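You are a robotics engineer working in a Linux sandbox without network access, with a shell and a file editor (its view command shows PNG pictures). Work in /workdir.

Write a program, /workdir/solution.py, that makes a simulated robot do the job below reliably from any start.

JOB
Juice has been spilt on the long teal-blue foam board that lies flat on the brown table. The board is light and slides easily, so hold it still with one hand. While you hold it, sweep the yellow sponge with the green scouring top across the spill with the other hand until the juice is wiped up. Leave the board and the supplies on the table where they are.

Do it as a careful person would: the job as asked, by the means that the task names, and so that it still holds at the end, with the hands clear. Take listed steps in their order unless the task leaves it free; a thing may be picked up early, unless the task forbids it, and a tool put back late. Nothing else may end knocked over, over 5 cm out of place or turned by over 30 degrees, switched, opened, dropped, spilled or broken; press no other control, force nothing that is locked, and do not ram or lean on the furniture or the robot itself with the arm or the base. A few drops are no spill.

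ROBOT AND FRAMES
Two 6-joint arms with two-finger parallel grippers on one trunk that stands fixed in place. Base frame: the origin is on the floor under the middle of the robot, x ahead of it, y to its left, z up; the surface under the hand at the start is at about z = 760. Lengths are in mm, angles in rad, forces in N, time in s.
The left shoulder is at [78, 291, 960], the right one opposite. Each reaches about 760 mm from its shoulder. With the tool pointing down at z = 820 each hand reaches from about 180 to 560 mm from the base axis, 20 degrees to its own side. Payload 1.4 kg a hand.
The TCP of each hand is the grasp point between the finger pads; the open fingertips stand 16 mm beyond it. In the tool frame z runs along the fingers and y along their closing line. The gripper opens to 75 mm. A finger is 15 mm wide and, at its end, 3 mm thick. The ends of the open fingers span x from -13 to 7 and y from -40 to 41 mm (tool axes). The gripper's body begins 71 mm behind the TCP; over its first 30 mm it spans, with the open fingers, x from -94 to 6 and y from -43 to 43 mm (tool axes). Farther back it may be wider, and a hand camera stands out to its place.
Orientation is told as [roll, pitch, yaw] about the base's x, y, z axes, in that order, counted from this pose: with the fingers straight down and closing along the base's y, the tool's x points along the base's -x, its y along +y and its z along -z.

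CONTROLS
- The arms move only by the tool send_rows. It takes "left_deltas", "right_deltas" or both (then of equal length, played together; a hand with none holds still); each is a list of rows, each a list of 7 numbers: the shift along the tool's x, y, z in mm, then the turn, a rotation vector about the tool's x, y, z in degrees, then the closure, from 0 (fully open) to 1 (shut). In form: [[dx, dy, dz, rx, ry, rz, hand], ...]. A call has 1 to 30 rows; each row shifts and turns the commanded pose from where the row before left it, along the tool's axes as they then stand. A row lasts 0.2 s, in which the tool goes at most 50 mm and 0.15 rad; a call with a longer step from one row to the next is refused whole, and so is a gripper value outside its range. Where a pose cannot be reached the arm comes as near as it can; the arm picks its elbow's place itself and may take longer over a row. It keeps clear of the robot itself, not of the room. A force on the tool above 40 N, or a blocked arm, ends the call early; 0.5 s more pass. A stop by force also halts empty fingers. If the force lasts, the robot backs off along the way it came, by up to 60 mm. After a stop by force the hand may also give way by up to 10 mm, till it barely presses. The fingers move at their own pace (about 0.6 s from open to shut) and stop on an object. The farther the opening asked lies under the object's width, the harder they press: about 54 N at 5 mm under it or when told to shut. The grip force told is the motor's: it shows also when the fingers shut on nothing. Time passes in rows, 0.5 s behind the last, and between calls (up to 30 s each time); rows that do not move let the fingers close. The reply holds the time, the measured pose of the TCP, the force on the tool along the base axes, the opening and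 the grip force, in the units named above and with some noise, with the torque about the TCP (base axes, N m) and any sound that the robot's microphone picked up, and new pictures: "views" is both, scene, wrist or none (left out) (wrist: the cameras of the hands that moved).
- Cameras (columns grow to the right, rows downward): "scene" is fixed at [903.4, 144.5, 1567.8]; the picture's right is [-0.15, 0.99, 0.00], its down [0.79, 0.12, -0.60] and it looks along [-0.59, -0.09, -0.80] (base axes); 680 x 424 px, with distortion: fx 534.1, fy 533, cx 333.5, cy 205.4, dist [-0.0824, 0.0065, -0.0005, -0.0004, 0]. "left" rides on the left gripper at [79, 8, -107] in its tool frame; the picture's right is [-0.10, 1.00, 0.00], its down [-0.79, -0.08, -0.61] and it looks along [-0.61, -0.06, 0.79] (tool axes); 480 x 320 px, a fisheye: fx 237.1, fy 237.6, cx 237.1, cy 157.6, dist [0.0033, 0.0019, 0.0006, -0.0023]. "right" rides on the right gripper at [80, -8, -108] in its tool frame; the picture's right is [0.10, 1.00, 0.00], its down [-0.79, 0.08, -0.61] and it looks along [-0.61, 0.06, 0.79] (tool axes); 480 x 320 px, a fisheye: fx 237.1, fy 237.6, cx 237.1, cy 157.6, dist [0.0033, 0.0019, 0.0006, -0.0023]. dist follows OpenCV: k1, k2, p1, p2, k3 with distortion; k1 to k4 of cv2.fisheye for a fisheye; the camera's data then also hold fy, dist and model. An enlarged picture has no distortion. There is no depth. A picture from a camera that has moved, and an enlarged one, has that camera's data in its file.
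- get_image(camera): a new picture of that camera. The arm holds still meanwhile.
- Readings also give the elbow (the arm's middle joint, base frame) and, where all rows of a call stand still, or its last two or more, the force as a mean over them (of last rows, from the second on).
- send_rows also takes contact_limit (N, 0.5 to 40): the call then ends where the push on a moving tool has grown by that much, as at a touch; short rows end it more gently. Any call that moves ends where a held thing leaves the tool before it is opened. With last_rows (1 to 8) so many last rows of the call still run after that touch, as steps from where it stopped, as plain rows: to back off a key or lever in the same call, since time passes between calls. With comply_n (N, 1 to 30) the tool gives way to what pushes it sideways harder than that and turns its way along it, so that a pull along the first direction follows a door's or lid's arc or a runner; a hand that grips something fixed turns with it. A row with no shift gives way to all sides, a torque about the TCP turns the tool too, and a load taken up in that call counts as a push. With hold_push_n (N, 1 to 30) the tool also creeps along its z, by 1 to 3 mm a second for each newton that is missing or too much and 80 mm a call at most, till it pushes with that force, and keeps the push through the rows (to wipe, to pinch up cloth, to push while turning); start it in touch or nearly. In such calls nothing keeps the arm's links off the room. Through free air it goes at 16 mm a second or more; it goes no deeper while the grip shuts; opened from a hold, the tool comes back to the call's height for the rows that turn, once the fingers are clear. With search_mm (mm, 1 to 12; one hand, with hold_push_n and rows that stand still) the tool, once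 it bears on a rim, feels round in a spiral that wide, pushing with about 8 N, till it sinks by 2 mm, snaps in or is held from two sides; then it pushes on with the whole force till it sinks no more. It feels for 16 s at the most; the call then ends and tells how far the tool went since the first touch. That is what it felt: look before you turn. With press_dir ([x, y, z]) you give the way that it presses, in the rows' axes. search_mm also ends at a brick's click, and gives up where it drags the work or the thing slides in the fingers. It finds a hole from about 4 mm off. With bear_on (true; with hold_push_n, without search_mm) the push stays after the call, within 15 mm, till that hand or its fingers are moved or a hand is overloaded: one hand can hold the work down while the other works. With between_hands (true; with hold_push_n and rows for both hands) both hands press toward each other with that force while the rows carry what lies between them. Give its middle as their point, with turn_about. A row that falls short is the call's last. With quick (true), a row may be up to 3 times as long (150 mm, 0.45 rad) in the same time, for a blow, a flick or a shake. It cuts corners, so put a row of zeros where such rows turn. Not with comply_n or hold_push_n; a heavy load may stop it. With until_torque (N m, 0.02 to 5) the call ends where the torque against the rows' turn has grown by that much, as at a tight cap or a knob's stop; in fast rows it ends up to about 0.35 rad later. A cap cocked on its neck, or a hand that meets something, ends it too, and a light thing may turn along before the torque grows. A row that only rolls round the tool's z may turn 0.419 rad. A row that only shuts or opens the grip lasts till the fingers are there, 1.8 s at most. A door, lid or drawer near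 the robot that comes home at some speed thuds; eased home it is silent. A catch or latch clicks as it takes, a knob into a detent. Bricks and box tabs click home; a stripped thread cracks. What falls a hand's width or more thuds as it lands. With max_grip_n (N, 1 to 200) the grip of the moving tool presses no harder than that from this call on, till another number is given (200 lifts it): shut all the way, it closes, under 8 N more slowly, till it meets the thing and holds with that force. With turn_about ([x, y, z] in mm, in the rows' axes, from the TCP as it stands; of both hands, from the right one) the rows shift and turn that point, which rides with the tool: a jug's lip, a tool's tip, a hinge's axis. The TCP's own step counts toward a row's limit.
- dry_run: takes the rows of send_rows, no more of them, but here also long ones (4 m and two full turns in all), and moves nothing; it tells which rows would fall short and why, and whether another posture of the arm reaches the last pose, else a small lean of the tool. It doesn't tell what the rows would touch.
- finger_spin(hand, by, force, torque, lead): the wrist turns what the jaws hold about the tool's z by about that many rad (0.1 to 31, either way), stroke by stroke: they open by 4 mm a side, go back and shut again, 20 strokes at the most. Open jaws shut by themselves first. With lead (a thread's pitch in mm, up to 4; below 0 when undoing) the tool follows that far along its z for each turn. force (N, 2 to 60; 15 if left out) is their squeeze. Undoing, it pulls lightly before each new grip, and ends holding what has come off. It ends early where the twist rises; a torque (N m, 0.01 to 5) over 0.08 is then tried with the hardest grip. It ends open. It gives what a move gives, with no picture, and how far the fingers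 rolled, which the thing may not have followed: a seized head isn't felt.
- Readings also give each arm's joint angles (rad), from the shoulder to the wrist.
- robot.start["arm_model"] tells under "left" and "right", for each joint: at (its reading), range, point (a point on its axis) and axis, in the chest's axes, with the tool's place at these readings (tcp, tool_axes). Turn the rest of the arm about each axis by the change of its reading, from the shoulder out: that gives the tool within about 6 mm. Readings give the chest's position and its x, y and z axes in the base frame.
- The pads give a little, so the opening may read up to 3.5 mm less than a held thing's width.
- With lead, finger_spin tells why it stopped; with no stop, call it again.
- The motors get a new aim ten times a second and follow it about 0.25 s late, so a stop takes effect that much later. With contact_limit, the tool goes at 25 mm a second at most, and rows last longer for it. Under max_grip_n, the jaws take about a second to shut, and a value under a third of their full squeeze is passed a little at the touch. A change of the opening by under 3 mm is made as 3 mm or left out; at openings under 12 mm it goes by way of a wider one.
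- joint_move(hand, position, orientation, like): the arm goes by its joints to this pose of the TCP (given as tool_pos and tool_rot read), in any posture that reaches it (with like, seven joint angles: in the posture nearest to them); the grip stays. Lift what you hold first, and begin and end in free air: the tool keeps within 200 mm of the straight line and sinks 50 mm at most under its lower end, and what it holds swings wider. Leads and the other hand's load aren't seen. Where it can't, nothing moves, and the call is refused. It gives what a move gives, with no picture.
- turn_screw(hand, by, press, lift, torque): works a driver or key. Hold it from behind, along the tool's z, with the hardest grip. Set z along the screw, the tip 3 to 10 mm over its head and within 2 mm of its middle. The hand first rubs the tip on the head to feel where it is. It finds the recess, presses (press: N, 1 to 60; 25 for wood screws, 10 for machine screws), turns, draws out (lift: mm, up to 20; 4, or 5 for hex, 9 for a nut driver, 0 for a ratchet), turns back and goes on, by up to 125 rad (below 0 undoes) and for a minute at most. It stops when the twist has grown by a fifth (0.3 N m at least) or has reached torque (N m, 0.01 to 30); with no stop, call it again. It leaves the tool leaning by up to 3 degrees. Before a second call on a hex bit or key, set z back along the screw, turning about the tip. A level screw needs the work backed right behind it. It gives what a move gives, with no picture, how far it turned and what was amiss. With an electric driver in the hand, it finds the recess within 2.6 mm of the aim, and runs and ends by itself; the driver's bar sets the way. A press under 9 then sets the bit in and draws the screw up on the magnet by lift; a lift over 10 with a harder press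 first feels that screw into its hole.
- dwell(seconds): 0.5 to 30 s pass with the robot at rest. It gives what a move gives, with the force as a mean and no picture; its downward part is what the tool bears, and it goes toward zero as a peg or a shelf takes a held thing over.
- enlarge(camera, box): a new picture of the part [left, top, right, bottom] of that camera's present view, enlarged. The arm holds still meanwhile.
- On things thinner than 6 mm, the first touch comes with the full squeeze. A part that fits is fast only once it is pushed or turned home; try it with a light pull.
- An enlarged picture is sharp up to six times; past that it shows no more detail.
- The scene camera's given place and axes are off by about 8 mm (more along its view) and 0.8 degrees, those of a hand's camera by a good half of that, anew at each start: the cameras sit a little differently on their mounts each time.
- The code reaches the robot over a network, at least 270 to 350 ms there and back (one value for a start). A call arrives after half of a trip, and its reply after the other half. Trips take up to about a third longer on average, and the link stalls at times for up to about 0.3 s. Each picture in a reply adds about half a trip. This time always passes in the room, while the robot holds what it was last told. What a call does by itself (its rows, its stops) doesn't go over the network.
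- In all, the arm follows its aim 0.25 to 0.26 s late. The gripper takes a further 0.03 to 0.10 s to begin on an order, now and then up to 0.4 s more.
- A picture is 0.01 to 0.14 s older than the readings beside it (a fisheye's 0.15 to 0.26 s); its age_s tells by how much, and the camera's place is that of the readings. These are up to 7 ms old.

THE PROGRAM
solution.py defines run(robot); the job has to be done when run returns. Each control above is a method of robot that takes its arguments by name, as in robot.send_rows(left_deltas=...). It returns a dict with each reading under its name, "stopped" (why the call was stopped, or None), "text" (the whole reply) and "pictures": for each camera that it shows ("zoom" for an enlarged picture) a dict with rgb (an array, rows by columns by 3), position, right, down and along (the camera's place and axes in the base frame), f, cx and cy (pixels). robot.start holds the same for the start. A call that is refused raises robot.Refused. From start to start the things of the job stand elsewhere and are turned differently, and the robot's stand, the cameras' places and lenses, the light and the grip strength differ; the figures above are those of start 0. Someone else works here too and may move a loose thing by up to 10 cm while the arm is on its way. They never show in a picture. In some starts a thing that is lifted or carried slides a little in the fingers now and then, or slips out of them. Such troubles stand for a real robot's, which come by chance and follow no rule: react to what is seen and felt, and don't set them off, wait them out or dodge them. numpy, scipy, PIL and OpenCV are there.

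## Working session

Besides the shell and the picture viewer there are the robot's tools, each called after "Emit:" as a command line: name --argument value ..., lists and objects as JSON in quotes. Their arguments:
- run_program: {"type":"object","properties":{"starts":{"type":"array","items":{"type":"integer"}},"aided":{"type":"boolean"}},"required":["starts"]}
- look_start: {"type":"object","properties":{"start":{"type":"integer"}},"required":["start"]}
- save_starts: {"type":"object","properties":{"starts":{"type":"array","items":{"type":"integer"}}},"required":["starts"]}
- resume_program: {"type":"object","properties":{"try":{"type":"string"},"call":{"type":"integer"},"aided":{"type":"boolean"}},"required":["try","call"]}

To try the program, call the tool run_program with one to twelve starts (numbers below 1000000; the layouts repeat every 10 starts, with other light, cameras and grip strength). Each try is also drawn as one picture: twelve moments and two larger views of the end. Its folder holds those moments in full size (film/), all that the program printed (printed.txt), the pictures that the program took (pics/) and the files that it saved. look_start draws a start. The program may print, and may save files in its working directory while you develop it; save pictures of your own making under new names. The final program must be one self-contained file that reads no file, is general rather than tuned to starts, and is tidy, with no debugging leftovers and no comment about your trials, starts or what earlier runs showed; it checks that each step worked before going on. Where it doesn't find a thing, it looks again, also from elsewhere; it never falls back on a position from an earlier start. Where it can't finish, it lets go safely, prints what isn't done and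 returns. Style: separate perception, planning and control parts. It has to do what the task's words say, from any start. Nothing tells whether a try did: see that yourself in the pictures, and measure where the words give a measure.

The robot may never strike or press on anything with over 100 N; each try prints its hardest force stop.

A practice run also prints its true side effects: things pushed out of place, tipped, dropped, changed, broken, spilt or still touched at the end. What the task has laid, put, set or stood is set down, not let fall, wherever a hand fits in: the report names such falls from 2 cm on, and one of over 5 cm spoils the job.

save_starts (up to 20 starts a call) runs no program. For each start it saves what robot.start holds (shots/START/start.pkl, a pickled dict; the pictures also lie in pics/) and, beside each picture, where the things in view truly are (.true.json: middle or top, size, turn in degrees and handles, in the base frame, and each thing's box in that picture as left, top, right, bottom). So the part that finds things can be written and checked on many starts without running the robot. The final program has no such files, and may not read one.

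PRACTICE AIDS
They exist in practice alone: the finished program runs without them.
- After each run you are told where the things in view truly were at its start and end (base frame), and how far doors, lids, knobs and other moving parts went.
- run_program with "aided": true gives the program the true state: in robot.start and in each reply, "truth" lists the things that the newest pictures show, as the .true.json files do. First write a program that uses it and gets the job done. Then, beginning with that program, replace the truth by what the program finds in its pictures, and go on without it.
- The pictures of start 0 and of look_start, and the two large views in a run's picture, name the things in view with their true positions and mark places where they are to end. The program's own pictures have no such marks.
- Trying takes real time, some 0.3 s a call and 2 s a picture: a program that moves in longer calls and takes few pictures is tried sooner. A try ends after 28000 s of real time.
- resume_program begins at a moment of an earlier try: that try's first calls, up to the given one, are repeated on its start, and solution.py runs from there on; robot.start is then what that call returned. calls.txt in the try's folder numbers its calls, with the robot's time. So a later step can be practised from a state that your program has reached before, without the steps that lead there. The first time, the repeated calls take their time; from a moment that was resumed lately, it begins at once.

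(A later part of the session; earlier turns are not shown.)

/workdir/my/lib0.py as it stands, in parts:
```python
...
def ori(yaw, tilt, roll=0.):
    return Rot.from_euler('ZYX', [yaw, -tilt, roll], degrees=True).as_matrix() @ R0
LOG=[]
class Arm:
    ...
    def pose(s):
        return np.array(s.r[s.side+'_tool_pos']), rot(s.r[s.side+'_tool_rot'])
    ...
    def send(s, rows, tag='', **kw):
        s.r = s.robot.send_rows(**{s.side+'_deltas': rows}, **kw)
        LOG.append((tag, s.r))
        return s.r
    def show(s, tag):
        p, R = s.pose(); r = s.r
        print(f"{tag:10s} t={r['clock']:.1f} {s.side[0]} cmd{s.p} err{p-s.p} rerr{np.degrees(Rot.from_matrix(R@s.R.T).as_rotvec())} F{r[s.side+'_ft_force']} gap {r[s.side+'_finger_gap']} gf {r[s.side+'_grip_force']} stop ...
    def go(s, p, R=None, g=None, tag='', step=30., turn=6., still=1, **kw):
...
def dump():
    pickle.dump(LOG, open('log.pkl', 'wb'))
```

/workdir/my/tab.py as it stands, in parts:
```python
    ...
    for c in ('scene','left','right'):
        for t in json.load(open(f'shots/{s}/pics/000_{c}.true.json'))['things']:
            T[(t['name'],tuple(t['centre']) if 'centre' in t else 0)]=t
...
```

Emit:
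run_program --starts '[0]' --aided true

```text
start 0: the program ran to its end; ended at 31 s after 18 calls; force stops 0; side effects: none; picture: runs/002_start0/film.png
truly, at the start (base frame, mm): teal foam board middle [371.0, 86.0, 762.0], turned 83.0 degrees; sponge middle [607.0, -74.0, 776.0]; dish soap bottle middle [615.0, 35.0, 889.0], turned 68.0 degrees; dish soap bottle middle [625.0, 255.0, 889.0], turned 62.0 degrees; dish soap bottle middle [650.0, 155.0, 889.0], turned 70.0 degrees; masking tape roll middle [530.0, -475.0, 1039.0], turned 90.0 degrees; tall brown box middle [540.0, -470.0, 887.0], turned 80.0 degrees; paper plate pack middle [350.0, -545.0, 895.0], turned 90.0 degrees; chalk box middle [618.0, 459.0, 950.0], turned 70.0 degrees
truly, at the end (base frame, mm): teal foam board middle [371.0, 86.0, 762.0], turned 83.0 degrees; sponge middle [607.0, -74.0, 776.0]; dish soap bottle middle [615.0, 35.0, 889.0], turned 68.0 degrees; dish soap bottle middle [650.0, 155.0, 889.0], turned 70.0 degrees; crayon multipack middle [760.0, -5.0, 817.0], turned 84.0 degrees; pencil box middle [732.0, -242.0, 830.0], turned 87.0 degrees; dish soap bottle middle [625.0, 255.0, 889.0], turned 62.0 degrees; chalk box middle [618.0, 459.0, 950.0], turned 70.0 degrees; chalk box middle [625.0, 485.0, 999.0], turned 74.0 degrees; staple box middle [625.0, 490.0, 1045.0], turned 74.0 degrees; pencil box middle [811.0, -246.0, 830.0], turned 87.0 degrees; tall brown box middle [540.0, -470.0, 887.0], turned 80.0 degrees; tissue case middle [635.0, 505.0, 842.0], turned 70.0 degrees; dish soap bottle middle [695.0, 325.0, 889.0], turned 65.0 degrees; chalk box middle [652.0, 551.0, 950.0], turned 70.0 degrees; white card divider middle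 [800.0, -349.0, 842.0], turned 87.0 degrees
 fall short': 'row 3 (row 3: the arm is stretched; short by 194.0 mm and 0.0 rad; no clear posture reaches the last pose from here)', 'truth': [{'name': 'teal foam board', 'centre': [371.0, 86.0, 762.0], 'size': [600.0, 220.0, 5.0], 'yaw': 83.0, 'tilt': 0, 'foot_top_z': [760.0, 765.0]}, {'name': 'sponge', 'centre': [607.0, -74.0, 776.0], 'corners': [[558.0, -52.0, 777.0], [568.0, -111.0, 763.0], [656.0, -96.0, 763.0], [646.0, -37.0, 763.0]], 'top_z': 792.0}, {'name': 'dish soap bottle', 'centre': [615.0, 35.0, 889.0], 'size': [96.0, 53.0, 258.0], 'yaw': 68.0, 'tilt': 0, 'foot_top_z': [760.0, 1018.0]}, {'name': 'dish soap bottle', 'centre': [650.0, 155.0, 889.0], 'size': [96.0, 53.0, 258.0], 'yaw': 70.0, 'tilt': 0, 'foot_top_z': [760.0, 1018.0]}, {'name': 'crayon multipack', 'centre': [760.0, -5.0, 817.0], 'size': [220.0, 85.0, 115.0], 'yaw': 84.0, 'tilt': 0, 'foot_top_z': [760.0, 875.0]}, {'name': 'pencil box', 'centre': [732.0, -242.0, 830.0], 'size': [155.0, 66.0, 135.0], 'yaw': 87.0, 'tilt': 0, 'foot_top_z': [763.0, 898.0]}, {'name': 'dish soap bottle', 'centre': [625.0, 255.0, 889.0], 'size': [96.0, 53.0, 258.0], 'yaw': 62.0, 'tilt': 0, 'foot_top_z': [760.0, 1018.0]}, {'name': 'chalk box', 'centre': [618.0, 459.0, 950.0], 'size': [95.0, 120.0, 50.0], 'yaw': 70.0, 'tilt': 0, 'foot_top_z': [925.0, 975.0]}, {'name': 'chalk box', 'centre': [625.0, 485.0, 999.0], 'size': [110.0, 120.0, 48.0], 'yaw': 74.0, 'tilt': 0, 'foot_top_z': [975.0, 1023.0]}, {'name': 'staple box', 'centre': [625.0, 490.0, 1045.0], 'size': [85.0, 100.0, 45.0], 'yaw': 74.0, 'tilt': 0, 'foot_top_z': [1023.0, 1068.0]}, {'name': 'pencil box', 'centre': [811.0, -246.0, 830.0], 'size': [155.0, 66.0, 135.0], 'yaw': 87.0, 'tilt': 0, 'foot_top_z': [763.0, 898.0]},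 {'name': 'tall brown box', 'centre': [540.0, -470.0, 887.0], 'size': [165.0, 170.0, 255.0], 'yaw': 80.0, 'tilt': 0, 'foot_top_z': [760.0, 1015.0]}, {'name': 'tissue case', 'centre': [635.0, 505.0, 842.0], 'size': [200.0, 130.0, 165.0], 'yaw': 70.0, 'tilt': 0, 'foot_top_z': [760.0, 925.0]}, {'name': 'dish soap bottle', 'centre': [695.0, 325.0, 889.0], 'size': [96.0, 53.0, 258.0], 'yaw': 65.0, 'tilt': 0, 'foot_top_z': [760.0, 1018.0]}, {'name': 'chalk box', 'centre': [652.0, 551.0, 950.0], 'size': [95.0, 120.0, 50.0], 'yaw': 70.0, 'tilt': 0, 'foot_top_z': [925.0, 975.0]}, {'name': 'white card divider', 'centre': [800.0, -349.0, 842.0], 'size': [12.0, 340.0, 165.0], 'yaw': 87.0, 'tilt': 0, 'foot_top_z': [760.0, 925.0]}], 'pictures': {}}
```

```bash
cd /workdir; ls -R runs/002_start0 | head -70; cut -c1-700 runs/002_start0/printed.txt; cat runs/002_start0/calls.txt | cut -c1-200 | head -5
```

```text
runs/002_start0:
calls.txt
film
film.png
log.pkl
pics
printed.txt
solution.py

runs/002_start0/film:
00_0s.png
01_6s.png
02_8s.png
03_15s.png
04_19s.png
05_22s.png
06_22s.png
07_24s.png
08_26s.png
09_28s.png
10_30s.png
11_31s.png

runs/002_start0/pics:
000_left.json
000_left.png
000_right.json
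000_right.png
000_scene.json
000_scene.png
004_left.json
004_left.png
004_scene.json
004_scene.png
005_right.json
005_right.png
005_scene.json
005_scene.png
008_zoom.json
008_zoom.png
009_right.json
009_right.png
009_scene.json
009_scene.png
010_zoom.json
010_zoom.png
011_right.json
011_right.png
011_scene.json
011_scene.png
012_right.json
012_right.png
012_scene.json
012_scene.png
013_zoom.json
013_zoom.png
014_right.json
014_right.png
014_scene.json
014_scene.png
015_right.json
015_right.png
015_scene.json
015_scene.png
016_right.json
016_right.png
016_scene.json
016_scene.png
017_right.json
017_right.png
still      t=1.1 r cmd[ 313.5 -112.1  969.8] err[ 0.  -0.1  0. ] rerr[0. 0. 0.] F[0.3, -0.9, -0.1] gap 75.0 gf 0.1 stop=None
still      t=2.3 r cmd[ 313.5 -112.1  969.8] err[ 0.  -0.1  0. ] rerr[0. 0. 0.] F[-0.2, 0.2, -0.2] gap 75.0 gf 0.0 stop=None
still      t=3.5 r cmd[ 313.5 -112.1  969.8] err[ 0.  -0.1  0. ] rerr[0. 0. 0.] F[-0.2, 1.4, -0.2] gap 75.0 gf 0.0 stop=None
clock: 3.5
left_tool_pos: [297.9, 149.7, 1001.2]
left_tool_rot: [-0.005, 0.004, 0.002]
left_ft_force: [0.0, -0.1, -0.4]
left_mean force: [-0.1, 0.07, -0.07]
left_wrist_torque: [-0.02, 0.01, 0.0]
left_finger_gap: 75.0
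left_grip_force: 0.1
left_joint angles: [0.487, 0.183, 0.0, 1.541, 1.417, 1.564, 0.489]
left_elbow: [119.9, 267.9, 1220.0]
right_tool_pos: [313.5, -112.2, 969.8]
right_tool_rot: [0.007, 0.002, 0.0]
right_ft_force: [-0.2, 1.4, -0.2]
right_mean force: [-0.05, 0.08, -0.18]
right_wrist_torque: [-0.05, -0.02, 0.0]
right_finger_gap: 75.0
right_grip_force: 0.0
right_joint angles: [0.56, 0.304, 0.0, 1.515, 1.319, 1.564, 0.56]
right_elbow: [143.9, -247.0, 1212.0]
right joints allow a turn about the tool's z of: [1.396, -2.793]
chest position: [-0.1, -0.1, 960.1]
chest axes: [[1.0, 0.0, 0.0], [0.0, 1.0, 0.0], [0.0, 0.0, 1.0]]
l1         t=5.7 l cmd[300. 300. 950.] err[-0.1  0.2 -0.3] rerr[-0.    0.29  0.23] F[3.1, -0.4, 1.5] gap 75.0 gf 0.2 stop=None
r1         t=7.8 r cmd[400. -80. 900.] err[-2.   0.9  3.4] rerr[ 0.29 -0.29  0.  ] F[-5.4, -2.2, -1.4] gap 75.0 gf 0.1 stop=None
still      t=9.3 r cmd[400. -80. 900.] err[-1.9  0.9  3.4] rerr[ 0.29 -0.29  0.  ] F[-4.5, -2.7, -0.8] gap 75.0 gf 0.1 stop=None
still      t=10.5 r cmd[400. -80. 900.] err[-1.8  0.9  3.4] rerr[ 0.29 -0.29  0.  ] F[-6.0, -1.8, -1.0] gap 75.0 gf 0.0 stop=None
r2         t=14.7 r cmd[400. -80. 850.] err[-0.8  1.1 -4.7] rerr[-0.37  0.46  0.53] F[7.8, 3.7, -0.6] gap 75.0 gf 0.1 stop=None
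r3         t=19.3 r cmd[400. -80. 850.] err[ 0.5 -1.7  1. ] rerr[ 0.11 -0.29 -0.52] F[1.2, -0.6, -0.3] gap 75.0 gf 0.1 stop=None
r4         t=22.2 r cmd[450. -80. 850.] err[-0.9 -0.7 -5.1] rerr[-0.34  0.78 -0.29] F[3.9, 2.3, -1.3] gap 75.0 gf 0.1 stop=None
r5         t=24.5 r cmd[520. -90. 850.] err[-1.9  1.3  0.8] rerr[-0.07 -0.51 -0.25] F[-3.4, -1.7, 0.8] gap 75.0 gf 0.1 stop=None
r6         t=26.4 r cmd[450. -80. 850.] err[-0.8 -2.3 -7. ] rerr[-0.42  0.7   0.2 ] F[3.5, 1.2, -0.6] gap 75.0 gf 0.0 stop=None
r7         t=28.1 r cmd[450. -80. 900.] err[-1.6 -2.9 -7.8] rerr[-0.42  0.7   0.2 ] F[-0.2, 0.5, -2.0] gap 75.0 gf 0.1 stop=None
r8         t=29.8 r cmd[450. -80. 850.] err[ 1.4 -0.1  3.9] rerr[ 0.18 -0.3   0.09] F[0.2, 0.3, 2.2] gap 75.0 gf 0.0 stop=None
{'stopped': None, 'text': 'right hand would fall short: row 3 (row 3: the arm is stretched; short by 194.0 mm and 0.0 rad; no clear posture reaches the last pose from here)', 'right hand would fall short': 'row 3 (row 3: the arm is stretched; short by 194.0 mm and 0.0 rad; no clear posture reaches the last pose from here)', 'truth': [{'name': 'teal foam board', 'centre': [371.0, 86.0, 762.0], 'size': [600.0, 220.0, 5.0], 'yaw': 83.0, 'tilt': 0, 'foot_top_z': [760.0, 765.0]}, {'name': 'sponge', 'centre': [607.0, -74.0, 776.0], 'corners': [[558.0, -52.0, 777.0], [568.0, -111.0, 763.0], [656.0, -96.0, 763.0], [646.0, -37.0, 763.0]], 'top_z': 792.0}, {'name': 'dish soap bottle', 'centre': [615.0
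1 1.1 s send_rows
2 2.3 s send_rows
3 3.5 s send_rows
4 5.7 s send_rows
5 7.8 s send_rows
```

View /workdir/runs/002_start0/film.png

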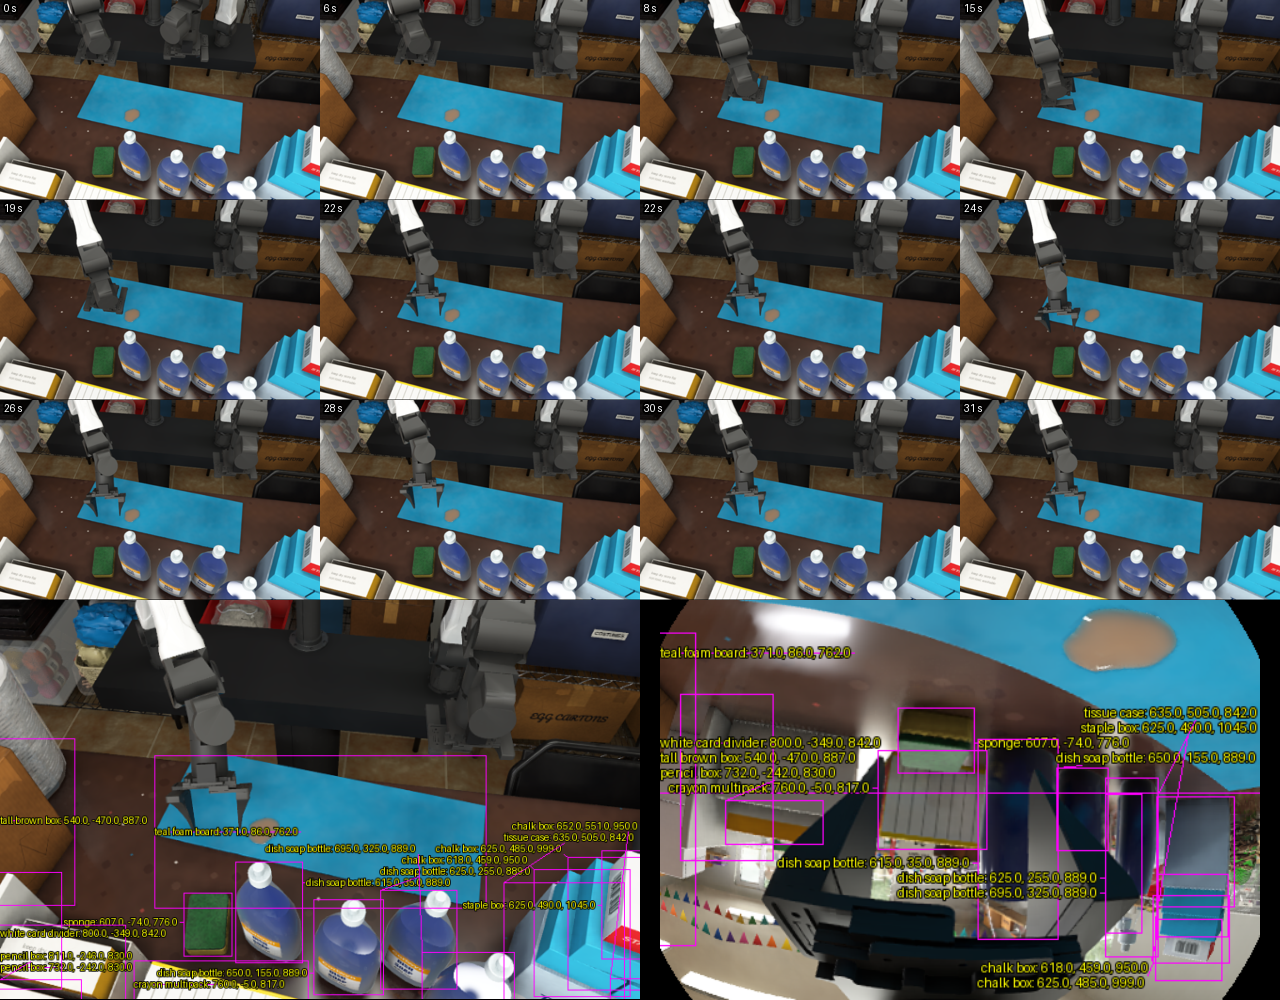

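```bash
cd /workdir; python3 -c "
from PIL import Image
ims=[Image.open(f'runs/002_start0/pics/{n}_zoom.png') for n in ('008','010','013')]
print([i.size for i in ims])
im=Image.new('RGB',(sum(i.size[0] for i in ims),max(i.size[1] for i in ims)))
x=0
for i in ims: im.paste(i,(x,0)); x+=i.size[0]
im=im.point(lambda v:int(255*(v/255)**0.6))
im.save('my/a.png')
"; cat runs/002_start0/pics/008_zoom.json
```

```text
[(680, 423), (680, 423), (680, 423)]
{"position": [903.4, 144.5, 1567.8], "right": [-0.1455, 0.9894, 0.0], "down": [0.7944, 0.1168, -0.596], "along": [-0.5897, -0.0867, -0.803], "f": 845.8, "cx": 476.6, "cy": 335.1, "age_s": 0.067}
```

View /workdir/my/a.png

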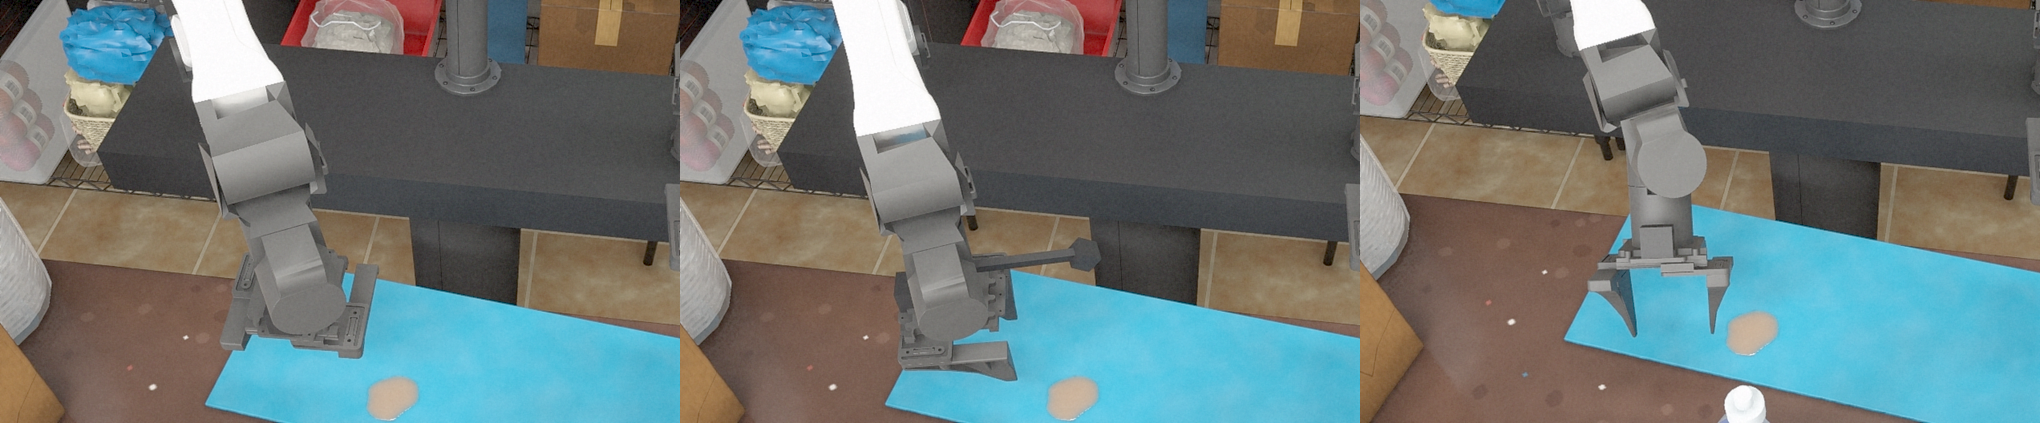

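```bash
cd /workdir; cat > my/cam.py <<'E'
import numpy as np, cv2, pickle, json
from scipy.spatial.transform import Rotation as Rot
from scipy.optimize import least_squares
np.set_printoptions(precision=2, suppress=True, linewidth=170)
class Cam:
    def __init__(s, d):
        s.rgb=d['rgb']; s.p=np.array(d['position'],float)
        s.R=Rot.from_matrix(np.column_stack([d['right'],d['down'],d['along']])).as_matrix()
        s.K=np.array([[d['f'],0,d['cx']],[0,d.get('fy',d['f']),d['cy']],[0,0,1.]])
        s.dist=np.array(d.get('dist',[0]*5),float); s.fish=d.get('model')=='fisheye'
    def local(s,uv):
        uv=np.asarray(uv,float).reshape(-1,2)
        if s.fish:
            xy=(uv-s.K[:2,2])/np.diag(s.K)[:2]; td=np.linalg.norm(xy,axis=1)+1e-12; t=td.copy()
            for _ in range(8): t=td/(1+np.polyval([*s.dist[::-1],0],t*t))
            return np.column_stack([xy*(np.sin(t)/td)[:,None],np.cos(t)])
        xy=cv2.undistortPoints(uv[:,None],s.K,s.dist)[:,0]
        v=np.column_stack([xy,np.ones(len(xy))]); return v/np.linalg.norm(v,axis=1)[:,None]
    def onplane(s,uv,z):
        d=s.local(uv)@s.R.T
        return s.p+d*((z-s.p[2])/d[:,2])[:,None]
    def proj(s,P):
        q=(np.asarray(P,float).reshape(-1,3)-s.p)@s.R
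        if s.fish:
            r=np.hypot(q[:,0],q[:,1])+1e-12; t=np.arctan2(r,q[:,2]); td=t*(1+np.polyval([*s.dist[::-1],0],t*t))
            return q[:,:2]*(td/r)[:,None]*np.diag(s.K)[:2]+s.K[:2,2]
        return cv2.projectPoints(q,np.zeros(3),np.zeros(3),s.K,s.dist)[0][:,0]
def truth(s):
    T={}
    for c in ('scene','left','right'):
        for t in json.load(open(f'shots/{s}/pics/000_{c}.true.json'))['things']: T.setdefault(t['name'],t)
    return T
def board_mask(rgb):
    h=cv2.cvtColor(cv2.GaussianBlur(rgb,(0,0),0.7),cv2.COLOR_RGB2HSV)
    m=((h[...,0]>85)&(h[...,0]<108)&(h[...,1]>120)&(h[...,2]>90)).astype(np.uint8)
    n,l,st,c=cv2.connectedComponentsWithStats(m,connectivity=4)
    return (l==1+np.argmax(st[1:,4])).astype(np.uint8)
def edge_pts(rgb):
    m=board_mask(rgb)
    c=max(cv2.findContours(m,cv2.RETR_EXTERNAL,cv2.CHAIN_APPROX_NONE)[0],key=len)[:,0].astype(float)
    H,W=m.shape
    return c[(c[:,0]>2)&(c[:,0]<W-3)&(c[:,1]>2)&(c[:,1]<H-3)]
def rectdist(P,c,yaw,size):
    a=np.radians(yaw); d=P[:,:2]-c[:2]
    u=np.abs(d@[np.cos(a),np.sin(a)])-size[0]/2; v=np.abs(d@[-np.sin(a),np.cos(a)])-size[1]/2
    return np.maximum(u,v)
def calib(cam,B,trans=30.):
    uv=edge_pts(cam.rgb); loc=cam.local(uv)
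    def f(x):
        R=Rot.from_rotvec(np.radians(x[:3])).as_matrix()@cam.R; p=cam.p+x[3:]
        d=loc@R.T; t=(765-p[2])/np.minimum(d[:,2],-0.05); P=p+d*t[:,None]
        return np.r_[rectdist(P,np.array(B['centre']),B['yaw'],B['size'])/t*cam.K[0,0]+0.5, x[3:]/trans]
    x=np.zeros(6)
    for sc in (10,3,1): x=least_squares(f,x,loss='cauchy',f_scale=sc).x
    r=f(x)[:-3]
    return x,np.mean(abs(r)<1.5),np.median(abs(r))
E
cat > my/c1.py <<'E'
from cam import *
for s in range(20):
    d=pickle.load(open(f'shots/{s}/start.pkl','rb')); T=truth(s)
    print(s,end=' ')
    for c in ('scene','left','right'):
        x,fr,med=calib(Cam(d['pictures'][c]),T['teal foam board'],10)
        print(c[0],np.round(x,1),f'{fr:.2f}',end=' | ')
    print()
log=pickle.load(open('runs/002_start0/log.pkl','rb')); T=truth(0)
for tag,r in log:
    for c,p in r['pictures'].items():
        if c=='right':
            x,fr,med=calib(Cam(p),T['teal foam board'],10); print(tag,c,x,fr,r['right_joint angles'])
E
PYTHONPATH=my python3 my/c1.py
```

```text
Traceback (most recent call last):
  File "/workdir/my/c1.py", line 1, in <module>
    from cam import *
  File "/workdir/my/cam.py", line 1, in <module>
    import numpy as np, cv2, pickle, json
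ModuleNotFoundError: No module named 'cv2'
```

```bash
cd /workdir; echo $PYTHONPATH; python3 my/c1.py
```

```text
0 s [ -0.3  -0.6  -1.  -16.2  -3.8  -4.7] 0.96 | l [  0.2  -2.1   3.  -13.5  -4.8   8. ] 0.90 | r [-1.   1.6  2.4  3.1 -2.9  7.8] 0.79 | 
1 s [-0.4  0.6 -0.2  6.3 20.3  3.8] 0.78 | l [-0.4  0.8  4.1 -2.3  4.4 11.5] 0.94 | r [-1.5  3.4  0.5 11.  -2.2 20.6] 0.94 | 
2 s [-0.  -0.  -0.3  1.9 -2.2  3.1] 1.00 | l [-3.5 -3.4  1.5 -5.8  3.9 -8.1] 0.85 | r [-1.7  1.   2.7  5.5  0.2 19.2] 0.89 | 
3 s [ 0.2  0.2 -0.5 -2.7 -5.5 12.5] 0.72 | l [-0.2  0.6 -1.4 -1.2  8.2 -4.9] 0.86 | r [-0.1  3.9 -1.1 -0.  -3.4 15. ] 0.84 | 
4 s [ 0.6 -0.9 -0.7 -5.4 -2.1 12.8] 0.93 | l [-0.2 -3.3  0.8 -6.  -0.3 -7.9] 0.84 | r [0.4 2.3 0.8 1.1 0.8 8.8] 0.93 | 
5 s [ 0.6  0.5  0.1  2.8 -5.  -2.8] 0.96 | l [ 0.1  0.6 -0.2  0.2  2.7  7.6] 0.87 | r [-2.3  8.   1.9 41.4 -1.6 26.4] 0.91 | 
6 s [-0.4 -1.   0.8  2.1  9.3 19. ] 0.79 | l [-2.1 -0.4  2.6 -4.3 -1.8  8.3] 0.96 | r [ 0.4  0.1  0.9 -3.  -0.7 10.4] 1.00 | 
7 s [  1.   -0.5   0.1  -4.5 -12.8   3.1] 0.91 | l [ 2.9 -2.6 -3.7 -4.9  7.9  1.2] 0.84 | r [-1.5  1.  -0.5 -6.7  8.  15.5] 0.87 | 
8 s [ 0.4 -1.1 -0.3 -6.3  5.9 -7.2] 0.92 | l [ 2.3 -1.8 -0.2 -9.4  3.1  1.3] 0.84 | r [ 0.9 -1.5 -0.8 -7.5  6.9 11.4] 0.94 | 
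9 s [ 1.4 -0.9 -1.   0.6  3.9 19.4] 0.57 | l [  1.1  -0.5  -2.9 -13.1  14.8   4.3] 0.78 | r [-1.2 -0.4  2.1 -1.8 -3.8  7.5] 0.84 | 
10 s [ -0.3   0.5  -0.9   6.2 -11.2  -2. ] 0.61 | l [ 1.5  1.3  2.2  6.5 -2.  20.6] 0.83 | r [-1.4  1.7  2.5 -1.4 -2.7 11.3] 0.84 | 
11 s [-0.9 -0.8 -0.2  1.3  0.1 13.8] 0.58 | l [-0.3  0.4  3.5 -2.9  4.4  0.7] 0.91 | r [-0.8  1.7  0.7  3.4 -3.   7.4] 1.00 | 
12 s [  1.   -0.   -0.4   9.5 -13.1  -6.4] 1.00 | l [ -3.5  -3.5   1.3 -11.4   2.1   0.7] 0.87 | r [-1.3  1.4  2.8 10.7  4.5 24.1] 0.88 | 
13 s [-0.1  0.4 -0.4 13.4 -6.   3.8] 1.00 | l [ 0.1 -0.2 -1.8 -2.9 11.6 -0.1] 0.85 | r [-0.4  6.5 -0.9 20.9 -2.8 30.5] 0.78 | 
14 s [  0.8  -0.5  -0.1   2.9 -14.    1. ] 0.85 | l [-0.2 -4.5  0.5 -9.4  4.4 -4.9] 0.92 | r [-0.   3.  -0.1  7.3 -5.1  8.9] 0.87 | 
15 s [ 0.4  0.2 -0.9 -0.3  1.3  0. ] 0.88 | l [ 0.4 -0.2 -0.5  7.2 10.3 -0.4] 0.89 | r [-2.3  0.5  1.8  0.   0.8  1.9] 0.87 | 
16 s [ -0.   -1.1  -0.5 -20.5  -1.7  -3.4] 0.88 | l [-2.4 -0.7  3.5 -3.3  0.2  4. ] 1.00 | r [ 0.4 -0.9  1.2 -4.7  0.8 -1.1] 0.98 | 
17 s [ -0.2  -1.1  -0.6 -11.6  -3.1  -7.1] 0.83 | l [ 2.9 -1.2 -3.6 10.6  7.8 -9.9] 0.78 | r [-0.7  0.7 -0.8  6.5  6.7  6.6] 0.91 | 
18 s [-0.7 -0.3  0.3 -5.5 10.8 12.8] 0.88 | l [ 2.7 -0.9 -0.1 -2.8 -3.6 -1.3] 0.94 | r [ 1.4 -1.  -0.8 -2.8  0.9  1.2] 0.87 | 
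19 s [  0.2  -0.5  -0.3 -16.2  -2.2   2.1] 0.85 | l [ 1.3 -0.6 -2.7  7.1 12.1 -7.7] 0.73 | r [-1.8 -0.8  2.  -2.4  3.   8. ] 0.78 | 
start right [-0.98  1.62  2.36  3.12 -2.88  7.83] 0.7942583732057417 [0.56, 0.304, 0.0, 1.515, 1.319, 1.564, 0.56]
r1 right [-0.54  1.69  2.63  3.52 -5.87  4.31] 0.9562841530054644 [0.524, 0.691, 0.0, 1.197, 1.248, 1.569, 0.524]
r2 right [-0.06  1.96  2.63 -4.04 -5.29  0.57] 0.6226912928759895 [0.475, 0.559, 0.0, 1.651, 0.941, 1.573, 1.862]
r3 right [-0.4   1.94  2.33  5.67 -9.46  3.91] 0.6783216783216783 [0.517, 0.735, 0.0, 1.333, 1.068, 1.573, 0.525]
r4 right [  3.65  66.97   2.47 170.98 -22.38  51.24] 0.9568034557235421 [0.592, 0.387, 0.0, 2.08, -0.052, 1.862, 0.309]
r5 right [ 2.86 32.28  3.48 66.38 -0.19  0.03] 0.6431535269709544 [0.487, 0.539, 0.0, 1.834, 0.0, 1.796, 0.223]
r6 right [  3.24  65.74   2.33 168.02 -18.16  56.94] 0.9502164502164502 [0.586, 0.389, 0.0, 2.089, -0.063, 1.855, 0.298]
r7 right [-18.74  35.38  -7.37  54.42  -3.36 296.83] 0.6256684491978609 [0.588, 0.281, 0.0, 2.009, 0.124, 1.855, 0.298]
r8 right [ -15.52  -16.17  -16.51 -147.66  158.54   -0.36] 0.7111650485436893 [0.588, 0.365, 0.0, 2.084, -0.056, 1.857, 0.3]
```

```bash
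cd /workdir; cat > my/kin.py <<'E'
import numpy as np
from scipy.spatial.transform import Rotation as Rot
class Kin:
    def __init__(s, start, side):
        m=start['arm_model'][side]; chest=np.array(start['chest position'])
        k=[i for i,a in enumerate(m['axis']) if np.any(a)]
        s.k=k; s.at=np.array(m['at'])[k]; s.lim=np.array(m['range'])[k]
        s.pt=np.array(m['point'])[k]+chest; s.ax=np.array(m['axis'])[k]; s.ax/=np.linalg.norm(s.ax,axis=1)[:,None]
        s.p=np.array(m['tcp'])+chest; s.R=Rot.from_matrix(np.array(m['tool_axes']).T).as_matrix()
    def fk(s,q):
        R=np.eye(3); t=np.zeros(3); P=[];A=[]
        for a,p,J in zip(s.ax,s.pt,Rot.from_rotvec(s.ax*(q-s.at)[:,None]).as_matrix()):
            P.append(R@p+t); A.append(R@a)
            t=t+R@(p-J@p); R=R@J
        return R@s.p+t,R@s.R,np.array(P),np.array(A)
    def ik(s,p,R,q=None):
        q=s.at.copy() if q is None else q.copy()
        for _ in range(60):
            pp,RR,P,A=s.fk(q)
            e=np.r_[p-pp,200*Rot.from_matrix(R@RR.T).as_rotvec()]
            if np.linalg.norm(e)<0.3: return q
            J=np.vstack([np.cross(A,pp-P).T,200*A.T])
            dq=J.T@np.linalg.solve(J@J.T+25*np.eye(6),e)
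            q=np.clip(q+dq*min(1,0.4/np.abs(dq).max()),*s.lim.T)
        return None
E
cat > my/c2.py <<'E'
from cam import *
from kin import *
from lib0 import ori
for s in range(10):
    d=pickle.load(open(f'shots/{s}/start.pkl','rb')); T=truth(s); K=Kin(d,'right')
    C=np.array(T['sponge']['corners'])[:,:2]; e=[C[1]-C[0],C[2]-C[1]]; e=max(e,key=np.linalg.norm); yaw=(np.degrees(np.arctan2(e[1],e[0]))+90)%180-90
    c=np.array(T['sponge']['centre']); c[2]=783
    cam=Cam(d['pictures']['left']); x,_,_=calib(cam,T['teal foam board'],10); cam.R=Rot.from_rotvec(np.radians(x[:3])).as_matrix()@cam.R; cam.p+=x[3:]
    m=board_mask(cam.rgb); f=np.zeros_like(m); cv2.drawContours(f,cv2.findContours(m,cv2.RETR_EXTERNAL,cv2.CHAIN_APPROX_NONE)[0],-1,1,-1)
    v,u=np.nonzero(f-m)
    P=cam.onplane(np.c_[u,v],765) if len(u) else np.zeros((1,3))
    print(s,c,round(yaw),'spill',P.mean(0),np.ptp(P,axis=0),'rel',P.mean(0)-T['teal foam board']['centre'])
    for y in (yaw-180,yaw,yaw+180):
        ok=[]
        for t in range(-20,56,5):
            q=K.ik(c,ori(y,t))
            if q is not None: ok.append(f'{t}({q[2]:.2f})')
        if ok: print('     ',round(y),' '.join(ok))
E
python3 my/c2.py
```

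```text
0 [607. -74. 783.] 10 spill [409.54 -22.05 765.  ] [58.34 56.4   0.  ] rel [  38.54 -108.05    3.  ]
      10 25(0.37) 30(0.82) 35(1.05) 40(1.22) 45(1.36) 50(1.48) 55(1.58)
1 [ 509. -257.  783.] -17 spill [374.31  53.1  765.  ] [51.6  66.27  0.  ] rel [ 54.31 -96.9    3.  ]
      -17 -10(0.45) -5(0.81) 0(1.03) 5(1.21) 10(1.36) 15(1.49) 20(1.62) 25(1.73) 30(1.84) 35(1.94) 40(2.03) 45(2.12) 50(2.20) 55(2.27)
2 [ 554. -139.  783.] -41 spill [424.07 103.38 765.  ] [50.61 66.88  0.  ] rel [ 54.07 -96.62   3.  ]
      -221 -20(1.27) -15(1.21) -10(1.14) -5(1.06) 0(0.97) 5(0.85)
      -41 5(0.35) 10(0.66) 15(0.83) 20(0.96) 25(1.06) 30(1.15) 35(1.23) 40(1.30) 45(1.36) 50(1.42) 55(1.47)
      139 -20(1.27) -15(1.21) -10(1.14) -5(1.06) 0(0.97) 5(0.85)
3 [ 523. -231.  783.] -55 spill [423.2   52.74 765.  ] [51.01 67.51  0.  ] rel [ 53.2  -97.26   3.  ]
      -235 -20(1.55) -15(1.52) -10(1.48) -5(1.43) 0(1.38) 5(1.32) 10(1.24) 15(1.16)
      -55 -15(0.66) -10(0.83) -5(0.95) 0(1.06) 5(1.15) 10(1.23) 15(1.31) 20(1.37) 25(1.43) 30(1.48) 35(1.53) 40(1.57) 45(1.61) 50(1.64) 55(1.67)
      125 -20(1.55) -15(1.52) -10(1.48) -5(1.43) 0(1.38) 5(1.32) 10(1.24) 15(1.16)
4 [624. -29. 783.] 8 spill [0. 0. 0.] [0. 0. 0.] rel [-370. -150. -762.]
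      8 35(0.54) 40(0.86) 45(1.06) 50(1.21) 55(1.33)
5 [ 572. -150.  783.] 84 spill [424.23   0.7  765.  ] [53.27 67.15  0.  ] rel [ 54.23 -99.3    3.  ]
      -96 -20(1.00) -15(0.95) -10(0.89) -5(0.82) 0(0.71) 5(0.57)
      84 15(0.55) 20(0.70) 25(0.81) 30(0.90) 35(0.97) 40(1.03) 45(1.08) 50(1.12) 55(1.16)
      264 -20(1.00) -15(0.95) -10(0.89) -5(0.82) 0(0.71) 5(0.57)
6 [ 487. -205.  783.] -67 spill [360.47 118.01 765.  ] [55.72 59.28  0.  ] rel [ 49.47 -97.99   3.  ]
      -247 -20(1.52) -15(1.53) -10(1.52) -5(1.52) 0(1.50) 5(1.49) 10(1.47) 15(1.44) 20(1.40) 25(1.36) 30(1.31) 35(1.26) 40(1.19)
      -67 -20(1.21) -15(1.27) -10(1.32) -5(1.36) 0(1.40) 5(1.43) 10(1.46) 15(1.49) 20(1.51) 25(1.52) 30(1.53) 35(1.53) 40(1.53) 45(1.52) 50(1.50) 55(1.48)
      113 -20(1.52) -15(1.53) -10(1.52) -5(1.52) 0(1.50) 5(1.49) 10(1.47) 15(1.44) 20(1.40) 25(1.36) 30(1.31) 35(1.26) 40(1.19)
7 [ 497. -220.  783.] 53 spill [0. 0. 0.] [0. 0. 0.] rel [-370. -150. -762.]
      53 -15(0.60) -10(0.84) -5(1.02) 0(1.17) 5(1.29) 10(1.41) 15(1.51) 20(1.61) 25(1.70) 30(1.78) 35(1.86) 40(1.94) 45(2.00) 50(2.07) 55(2.12)
8 [568. -98. 783.] 50 spill [0. 0. 0.] [0. 0. 0.] rel [-370. -150. -762.]
      50 15(0.45) 20(0.82) 25(1.03) 30(1.20) 35(1.34) 40(1.47) 45(1.58) 50(1.67) 55(1.75)
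9 [650. -76. 783.] 3 spill [474.53   2.48 765.  ] [51.72 66.59  0.  ] rel [ 54.53 -97.52   3.  ]
      3 35(0.30) 40(0.78) 45(1.00) 50(1.16) 55(1.28)
```

```bash
cd /workdir; cat > my/e2.py <<'E'
def sync(A):
    A.p, A.R = A.pose()
def run(robot):
    LOG.append(('start', robot.start))
    T={t['name']:t for t in robot.start['truth']}
    B=T['teal foam board']; S=T['sponge']
    C=np.array(S['corners'])[:,:2]; e=max([C[1]-C[0],C[2]-C[1]],key=np.linalg.norm); yaw=(np.degrees(np.arctan2(e[1],e[0]))+90)%180-90
    c=np.array(S['centre']); b=np.array(B['centre']); sp=b+[54,-97,3]
    L, Rr = Arm(robot,'left'), Arm(robot,'right')
    h=b+[0,130,3]
    L.go(h+[0,0,50], ori(0,0), g=1, tag='labove')
    L.go(h+[0,0,0], tag='ltouch', step=4, contact_limit=6, still=0)
    L.send([[0]*6+[1]]*8,'lhold',hold_push_n=12,bear_on=True,views='both'); L.show('lhold'); print(L.r['text'])
    tilt=25
    Rg=ori(yaw,tilt)
    Rr.go([400,-150,1000], ori(0,25), tag='look', views='both')
    Rr.go(c+[0,0,90]-30*Rg[:,2], Rg, tag='pre', views='both')
    Rr.go(c+[0,0,55], Rg, tag='pre2', views='both')
    Rr.go(c+[0,0,5], Rg, tag='down', step=8, views='both')
    Rr.go(Rr.p, g=1, tag='grip', still=6, max_grip_n=20, views='both'); print(Rr.r['text'])
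    Rr.go(Rr.p+[0,0,30], tag='lift', views='both', step=10)
    Rw=ori(0,tilt)
    Rr.go(sp+[0,-80,46], Rw, tag='carry', views='both', step=15)
    L.r=Rr.r; L.show('lhold')
    Rr.go(sp+[0,-80,5], Rw, tag='touch', views='both', step=4, contact_limit=5, still=0); print(Rr.r['text'])
    pd=list(map(float,Rw.T@[0,0,-1]))
    Rr.send([[0]*6+[1]]*6,'press',hold_push_n=6,press_dir=pd,views='both'); Rr.show('press'); print(Rr.r['text'])
    for k in range(3):
        d=Rw.T@[0,10*(-1)**k,0]
        Rr.send([[*map(float,d),0,0,0,1]]*16,'wipe',hold_push_n=6,press_dir=pd,views='both'); Rr.show('wipe')
        L.r=Rr.r; L.show('lhold')
    print(Rr.r['text'])
    Rr.send([[*map(float,Rw.T@[0,0,10]),0,0,0,1]]*4+[[0]*6+[1]],'up',views='both'); Rr.show('up')
    dump()
E
cat my/lib0.py my/e2.py > solution.py
```

```text
(no output)
```

Emit:
run_program --starts '[2]' --aided true

```text
start 2: the program ran to its end; ended at 52 s after 16 calls; force stops 0; side effects: teal foam board is still touched; sponge is still touched; picture: runs/003_start2/film.png
truly, at the start (base frame, mm): teal foam board middle [370.0, 200.0, 762.0], turned 90.0 degrees; sponge middle [554.0, -139.0, 776.0]; paper plate pack middle [350.0, -445.0, 895.0], turned 90.0 degrees; tall brown box middle [540.0, -370.0, 887.0], turned 80.0 degrees; masking tape roll middle [530.0, -375.0, 1039.0], turned 90.0 degrees; dish soap bottle middle [615.0, 135.0, 889.0], turned 68.0 degrees; dish soap bottle middle [650.0, 255.0, 889.0], turned 70.0 degrees; dish soap bottle middle [625.0, 355.0, 889.0], turned 62.0 degrees; pencil box middle [732.0, -142.0, 830.0], turned 87.0 degrees
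truly, at the end (base frame, mm): teal foam board middle [372.0, 201.0, 762.0], turned 90.0 degrees; sponge middle [445.0, 122.0, 784.0]; dish soap bottle middle [615.0, 135.0, 889.0], turned 68.0 degrees; dish soap bottle middle [650.0, 255.0, 889.0], turned 70.0 degrees; dish soap bottle middle [625.0, 355.0, 889.0], turned 62.0 degrees; crayon multipack middle [760.0, 95.0, 817.0], turned 84.0 degrees; dish soap bottle middle [695.0, 425.0, 889.0], turned 65.0 degrees; chalk box middle [618.0, 559.0, 950.0], turned 70.0 degrees; tissue case middle [635.0, 605.0, 842.0], turned 70.0 degrees; pencil box middle [732.0, -142.0, 830.0], turned 87.0 degrees; chalk box middle [625.0, 585.0, 999.0], turned 74.0 degrees; staple box middle [625.0, 590.0, 1045.0], turned 74.0 degrees
truly, parts that move: lavender stick box right flap turns from -88 (shut) to 60 (open) degrees: 12 at the start, 12 to 12 on the way, 12 at the end
]
left_mean force: [-2.12, -0.1, 13.85]
left_still pressing with: 12
left_wrist_torque: [-0.02, -0.03, -0.01]
left_finger_gap: 0.0
left_grip_force: 42.4
left_joint angles: [-0.082, 0.571, 0.0, 1.934, 0.621, 1.573, -0.079]
left_elbow: [222.0, 313.0, 1182.0]
right_tool_pos: [427.4, 21.2, 799.5]
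right_tool_rot: [0.006, -0.443, -0.005]
right_ft_force: [-1.7, -0.5, 3.9]
right_mean force: [0.19, 0.07, 3.07]
right_wrist_torque: [-0.03, 0.04, 0.01]
right_finger_gap: 21.3
right_grip_force: 17.0
right_joint angles: [0.761, 0.805, 0.0, 1.433, 0.569, 1.869, 0.716]
right_elbow: [212.1, -155.1, 1143.0]
right joints allow a turn about the tool's z of: [1.222, -2.793]
chest position: [-0.2, -0.0, 959.9]
chest axes: [[1.0, 0.0, 0.0002], [0.0, 1.0, 0.0002], [-0.0002, -0.0002, 1.0]]
wipe       t=40.9 r cmd[424.  23. 770.] err[14.6 96.8 23.6] rerr[-3.38 -2.3  -0.86] F[-0.7, -6.5, 6.5] gap 21.3 gf 17.6 stop=None
lhold      t=40.9 l cmd[370. 330. 765.] err[ 5.1 -0.3 14.5] rerr[ 0.17 -0.92  0.12] F[-2.7, 0.3, 15.6] gap 0.0 gf 42.8 stop=None
wipe       t=45.3 r cmd[424.  23. 770.] err[28.5 20.3 19.1] rerr[12.57 -7.68  1.34] F[2.5, 10.0, 6.9] gap 21.3 gf 17.8 stop=None
lhold      t=45.3 l cmd[370. 330. 765.] err[ 5.4 -0.4 14.6] rerr[ 0.17 -0.92  0.12] F[-2.1, 0.2, 14.8] gap 0.0 gf 42.4 stop=None
wipe       t=49.6 r cmd[424.  23. 770.] err[27.8 84.8 18.6] rerr[-5.8  -4.86 -1.72] F[-1.7, -10.5, 9.3] gap 21.3 gf 18.2 stop=None
lhold      t=49.6 l cmd[370. 330. 765.] err[ 5.6 -0.1 14.5] rerr[ 0.23 -0.97  0.12] F[-2.5, -0.7, 14.3] gap 0.0 gf 42.2 stop=None
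clock: 49.6
left_tool_pos: [375.6, 329.9, 779.5]
left_tool_rot: [0.004, -0.017, 0.002]
left_ft_force: [-2.5, -0.7, 14.3]
left_still pressing with: 12
left_wrist_torque: [-0.06, -0.04, -0.01]
left_finger_gap: 0.0
left_grip_force: 42.2
left_joint angles: [-0.082, 0.572, 0.0, 1.932, 0.62, 1.574, -0.079]
left_elbow: [222.0, 313.0, 1182.0]
right_tool_pos: [451.8, 107.8, 788.6]
right_tool_rot: [-0.115, -0.52, 0.023]
right_ft_force: [-1.7, -10.5, 9.3]
right_wrist_torque: [-0.18, -0.08, 0.04]
right_finger_gap: 21.3
right_grip_force: 18.2
right_joint angles: [0.887, 1.36, 0.0, 0.412, 1.107, 2.037, 0.831]
right_elbow: [235.9, -84.9, 1014.9]
right joints allow a turn about the tool's z of: [1.047, 0.0]
chest position: [-0.3, -0.2, 959.9]
chest axes: [[1.0, 0.0, 0.0003], [0.0, 1.0, 0.0003], [-0.0003, -0.0003, 1.0]]
up         t=51.8 r cmd[424.  23. 770.] err[ 15.6 101.8  27.4] rerr[-2.21 -2.79 -1.21] F[2.8, -0.7, 1.7] gap 21.3 gf 17.9 stop=None
```

```bash
cd /workdir; grep -v "^left_\|^right_\|^chest\|^clock\|^right joints" runs/003_start2/printed.txt | cut -c1-200; cat > my/sheet.py <<'E'
import sys,glob
from PIL import Image, ImageDraw
def sheet(files,out='my/a.png',cols=4,w=480,gamma=0.8):
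    ims=[Image.open(f).convert('RGB') for f in files]
    h=int(w*2/3); im=Image.new('RGB',(w*min(cols,len(ims)),h*((len(ims)+cols-1)//cols)))
    for i,(a,f) in enumerate(zip(ims,files)):
        a=a.resize((w,h)).point(lambda v:int(255*(v/255)**gamma)); ImageDraw.Draw(a).text((3,3),'/'.join(f.split('/')[-3:]),fill=(255,255,0))
        im.paste(a,((i%cols)*w,(i//cols)*h))
    im.save(out)
if __name__=='__main__':
    sheet([f for p in sys.argv[1:] for f in sorted(glob.glob(p))])
E
python3 my/sheet.py 'runs/003_start2/pics/*right.png'
```

```text
labove     t=2.7 l cmd[370. 330. 815.] err[-3.2 -4.   0.6] rerr[0.11 0.4  0.17] F[-3.6, -0.5, 0.3] gap 0.0 gf 42.3 stop=None
ltouch     t=6.1 l cmd[370. 330. 765.] err[ 3.6 -0.1 15.8] rerr[ 0.23 -0.69  0.12] F[0.0, 0.1, 1.3] gap 0.0 gf 42.2 stop=stopped in row 13 (left hand): the force on the tool changed by as much as was 
lhold      t=8.5 l cmd[370. 330. 765.] err[ 3.7  0.  14.8] rerr[ 0.23 -0.63  0.17] F[-3.0, 0.0, 13.6] gap 0.0 gf 41.5 stop=None
left joints allow a turn about the tool's z of: [2.094, -2.269]
look       t=10.9 r cmd[ 400. -150. 1000.] err[-2.7  1.1 -3.6] rerr[-0.05  1.34  0.09] F[0.9, 1.1, -0.5] gap 74.9 gf 0.0 stop=None
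pre        t=13.6 r cmd[ 544.48 -130.62  893.19] err[-0.38  5.72  4.91] rerr[ 0.67 -0.18  0.57] F[-8.0, -3.6, -1.4] gap 74.9 gf 0.1 stop=None
pre2       t=15.6 r cmd[ 554. -139.  831.] err[1.5 4.7 6.9] rerr[ 0.75 -0.79  0.11] F[0.4, 0.4, 1.6] gap 74.9 gf 0.0 stop=None
down       t=18.3 r cmd[ 554. -139.  781.] err[3.2 2.9 6.5] rerr[ 0.56 -0.62  0.16] F[-0.6, -0.8, 1.2] gap 74.9 gf 0.0 stop=None
grip       t=25.5 r cmd[ 554. -139.  781.] err[4.9 2.3 8.9] rerr[ 0.41 -1.02  0.23] F[4.2, 3.1, 3.1] gap 23.4 gf 14.7 stop=None
lift       t=27.8 r cmd[ 554. -139.  811.] err[-4.3 -0.1 -8.6] rerr[-0.36  1.1   0.17] F[-5.6, -2.5, -1.7] gap 21.3 gf 16.3 stop=None
carry      t=33.3 r cmd[424.  23. 811.] err[ 0.2 -4.3 -5.9] rerr[-0.52  0.48 -0.24] F[2.0, 1.0, -1.3] gap 21.3 gf 16.0 stop=None
lhold      t=33.3 l cmd[370. 330. 765.] err[ 4.6  0.  14.7] rerr[ 0.17 -0.8   0.17] F[-3.0, -0.2, 13.2] gap 0.0 gf 42.3 stop=None
touch      t=34.8 r cmd[424.  23. 770.] err[ 1.6 -3.7 35.1] rerr[-0.36  0.31 -0.17] F[2.3, 1.4, 0.3] gap 21.0 gf 16.0 stop=stopped in row 2 (right hand): the force on the tool changed by as much as wa
stopped in row 2 (right hand): the force on the tool changed by as much as was asked; the commanded pose now lies on the row's line, as far along as the tool got
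press      t=37.1 r cmd[424.  23. 770.] err[ 3.4 -1.8 29.5] rerr[ 0.31 -0.38 -0.14] F[-1.7, -0.5, 3.9] gap 21.3 gf 17.0 stop=None
wipe       t=40.9 r cmd[424.  23. 770.] err[14.6 96.8 23.6] rerr[-3.38 -2.3  -0.86] F[-0.7, -6.5, 6.5] gap 21.3 gf 17.6 stop=None
lhold      t=40.9 l cmd[370. 330. 765.] err[ 5.1 -0.3 14.5] rerr[ 0.17 -0.92  0.12] F[-2.7, 0.3, 15.6] gap 0.0 gf 42.8 stop=None
wipe       t=45.3 r cmd[424.  23. 770.] err[28.5 20.3 19.1] rerr[12.57 -7.68  1.34] F[2.5, 10.0, 6.9] gap 21.3 gf 17.8 stop=None
lhold      t=45.3 l cmd[370. 330. 765.] err[ 5.4 -0.4 14.6] rerr[ 0.17 -0.92  0.12] F[-2.1, 0.2, 14.8] gap 0.0 gf 42.4 stop=None
wipe       t=49.6 r cmd[424.  23. 770.] err[27.8 84.8 18.6] rerr[-5.8  -4.86 -1.72] F[-1.7, -10.5, 9.3] gap 21.3 gf 18.2 stop=None
lhold      t=49.6 l cmd[370. 330. 765.] err[ 5.6 -0.1 14.5] rerr[ 0.23 -0.97  0.12] F[-2.5, -0.7, 14.3] gap 0.0 gf 42.2 stop=None
up         t=51.8 r cmd[424.  23. 770.] err[ 15.6 101.8  27.4] rerr[-2.21 -2.79 -1.21] F[2.8, -0.7, 1.7] gap 21.3 gf 17.9 stop=None
```

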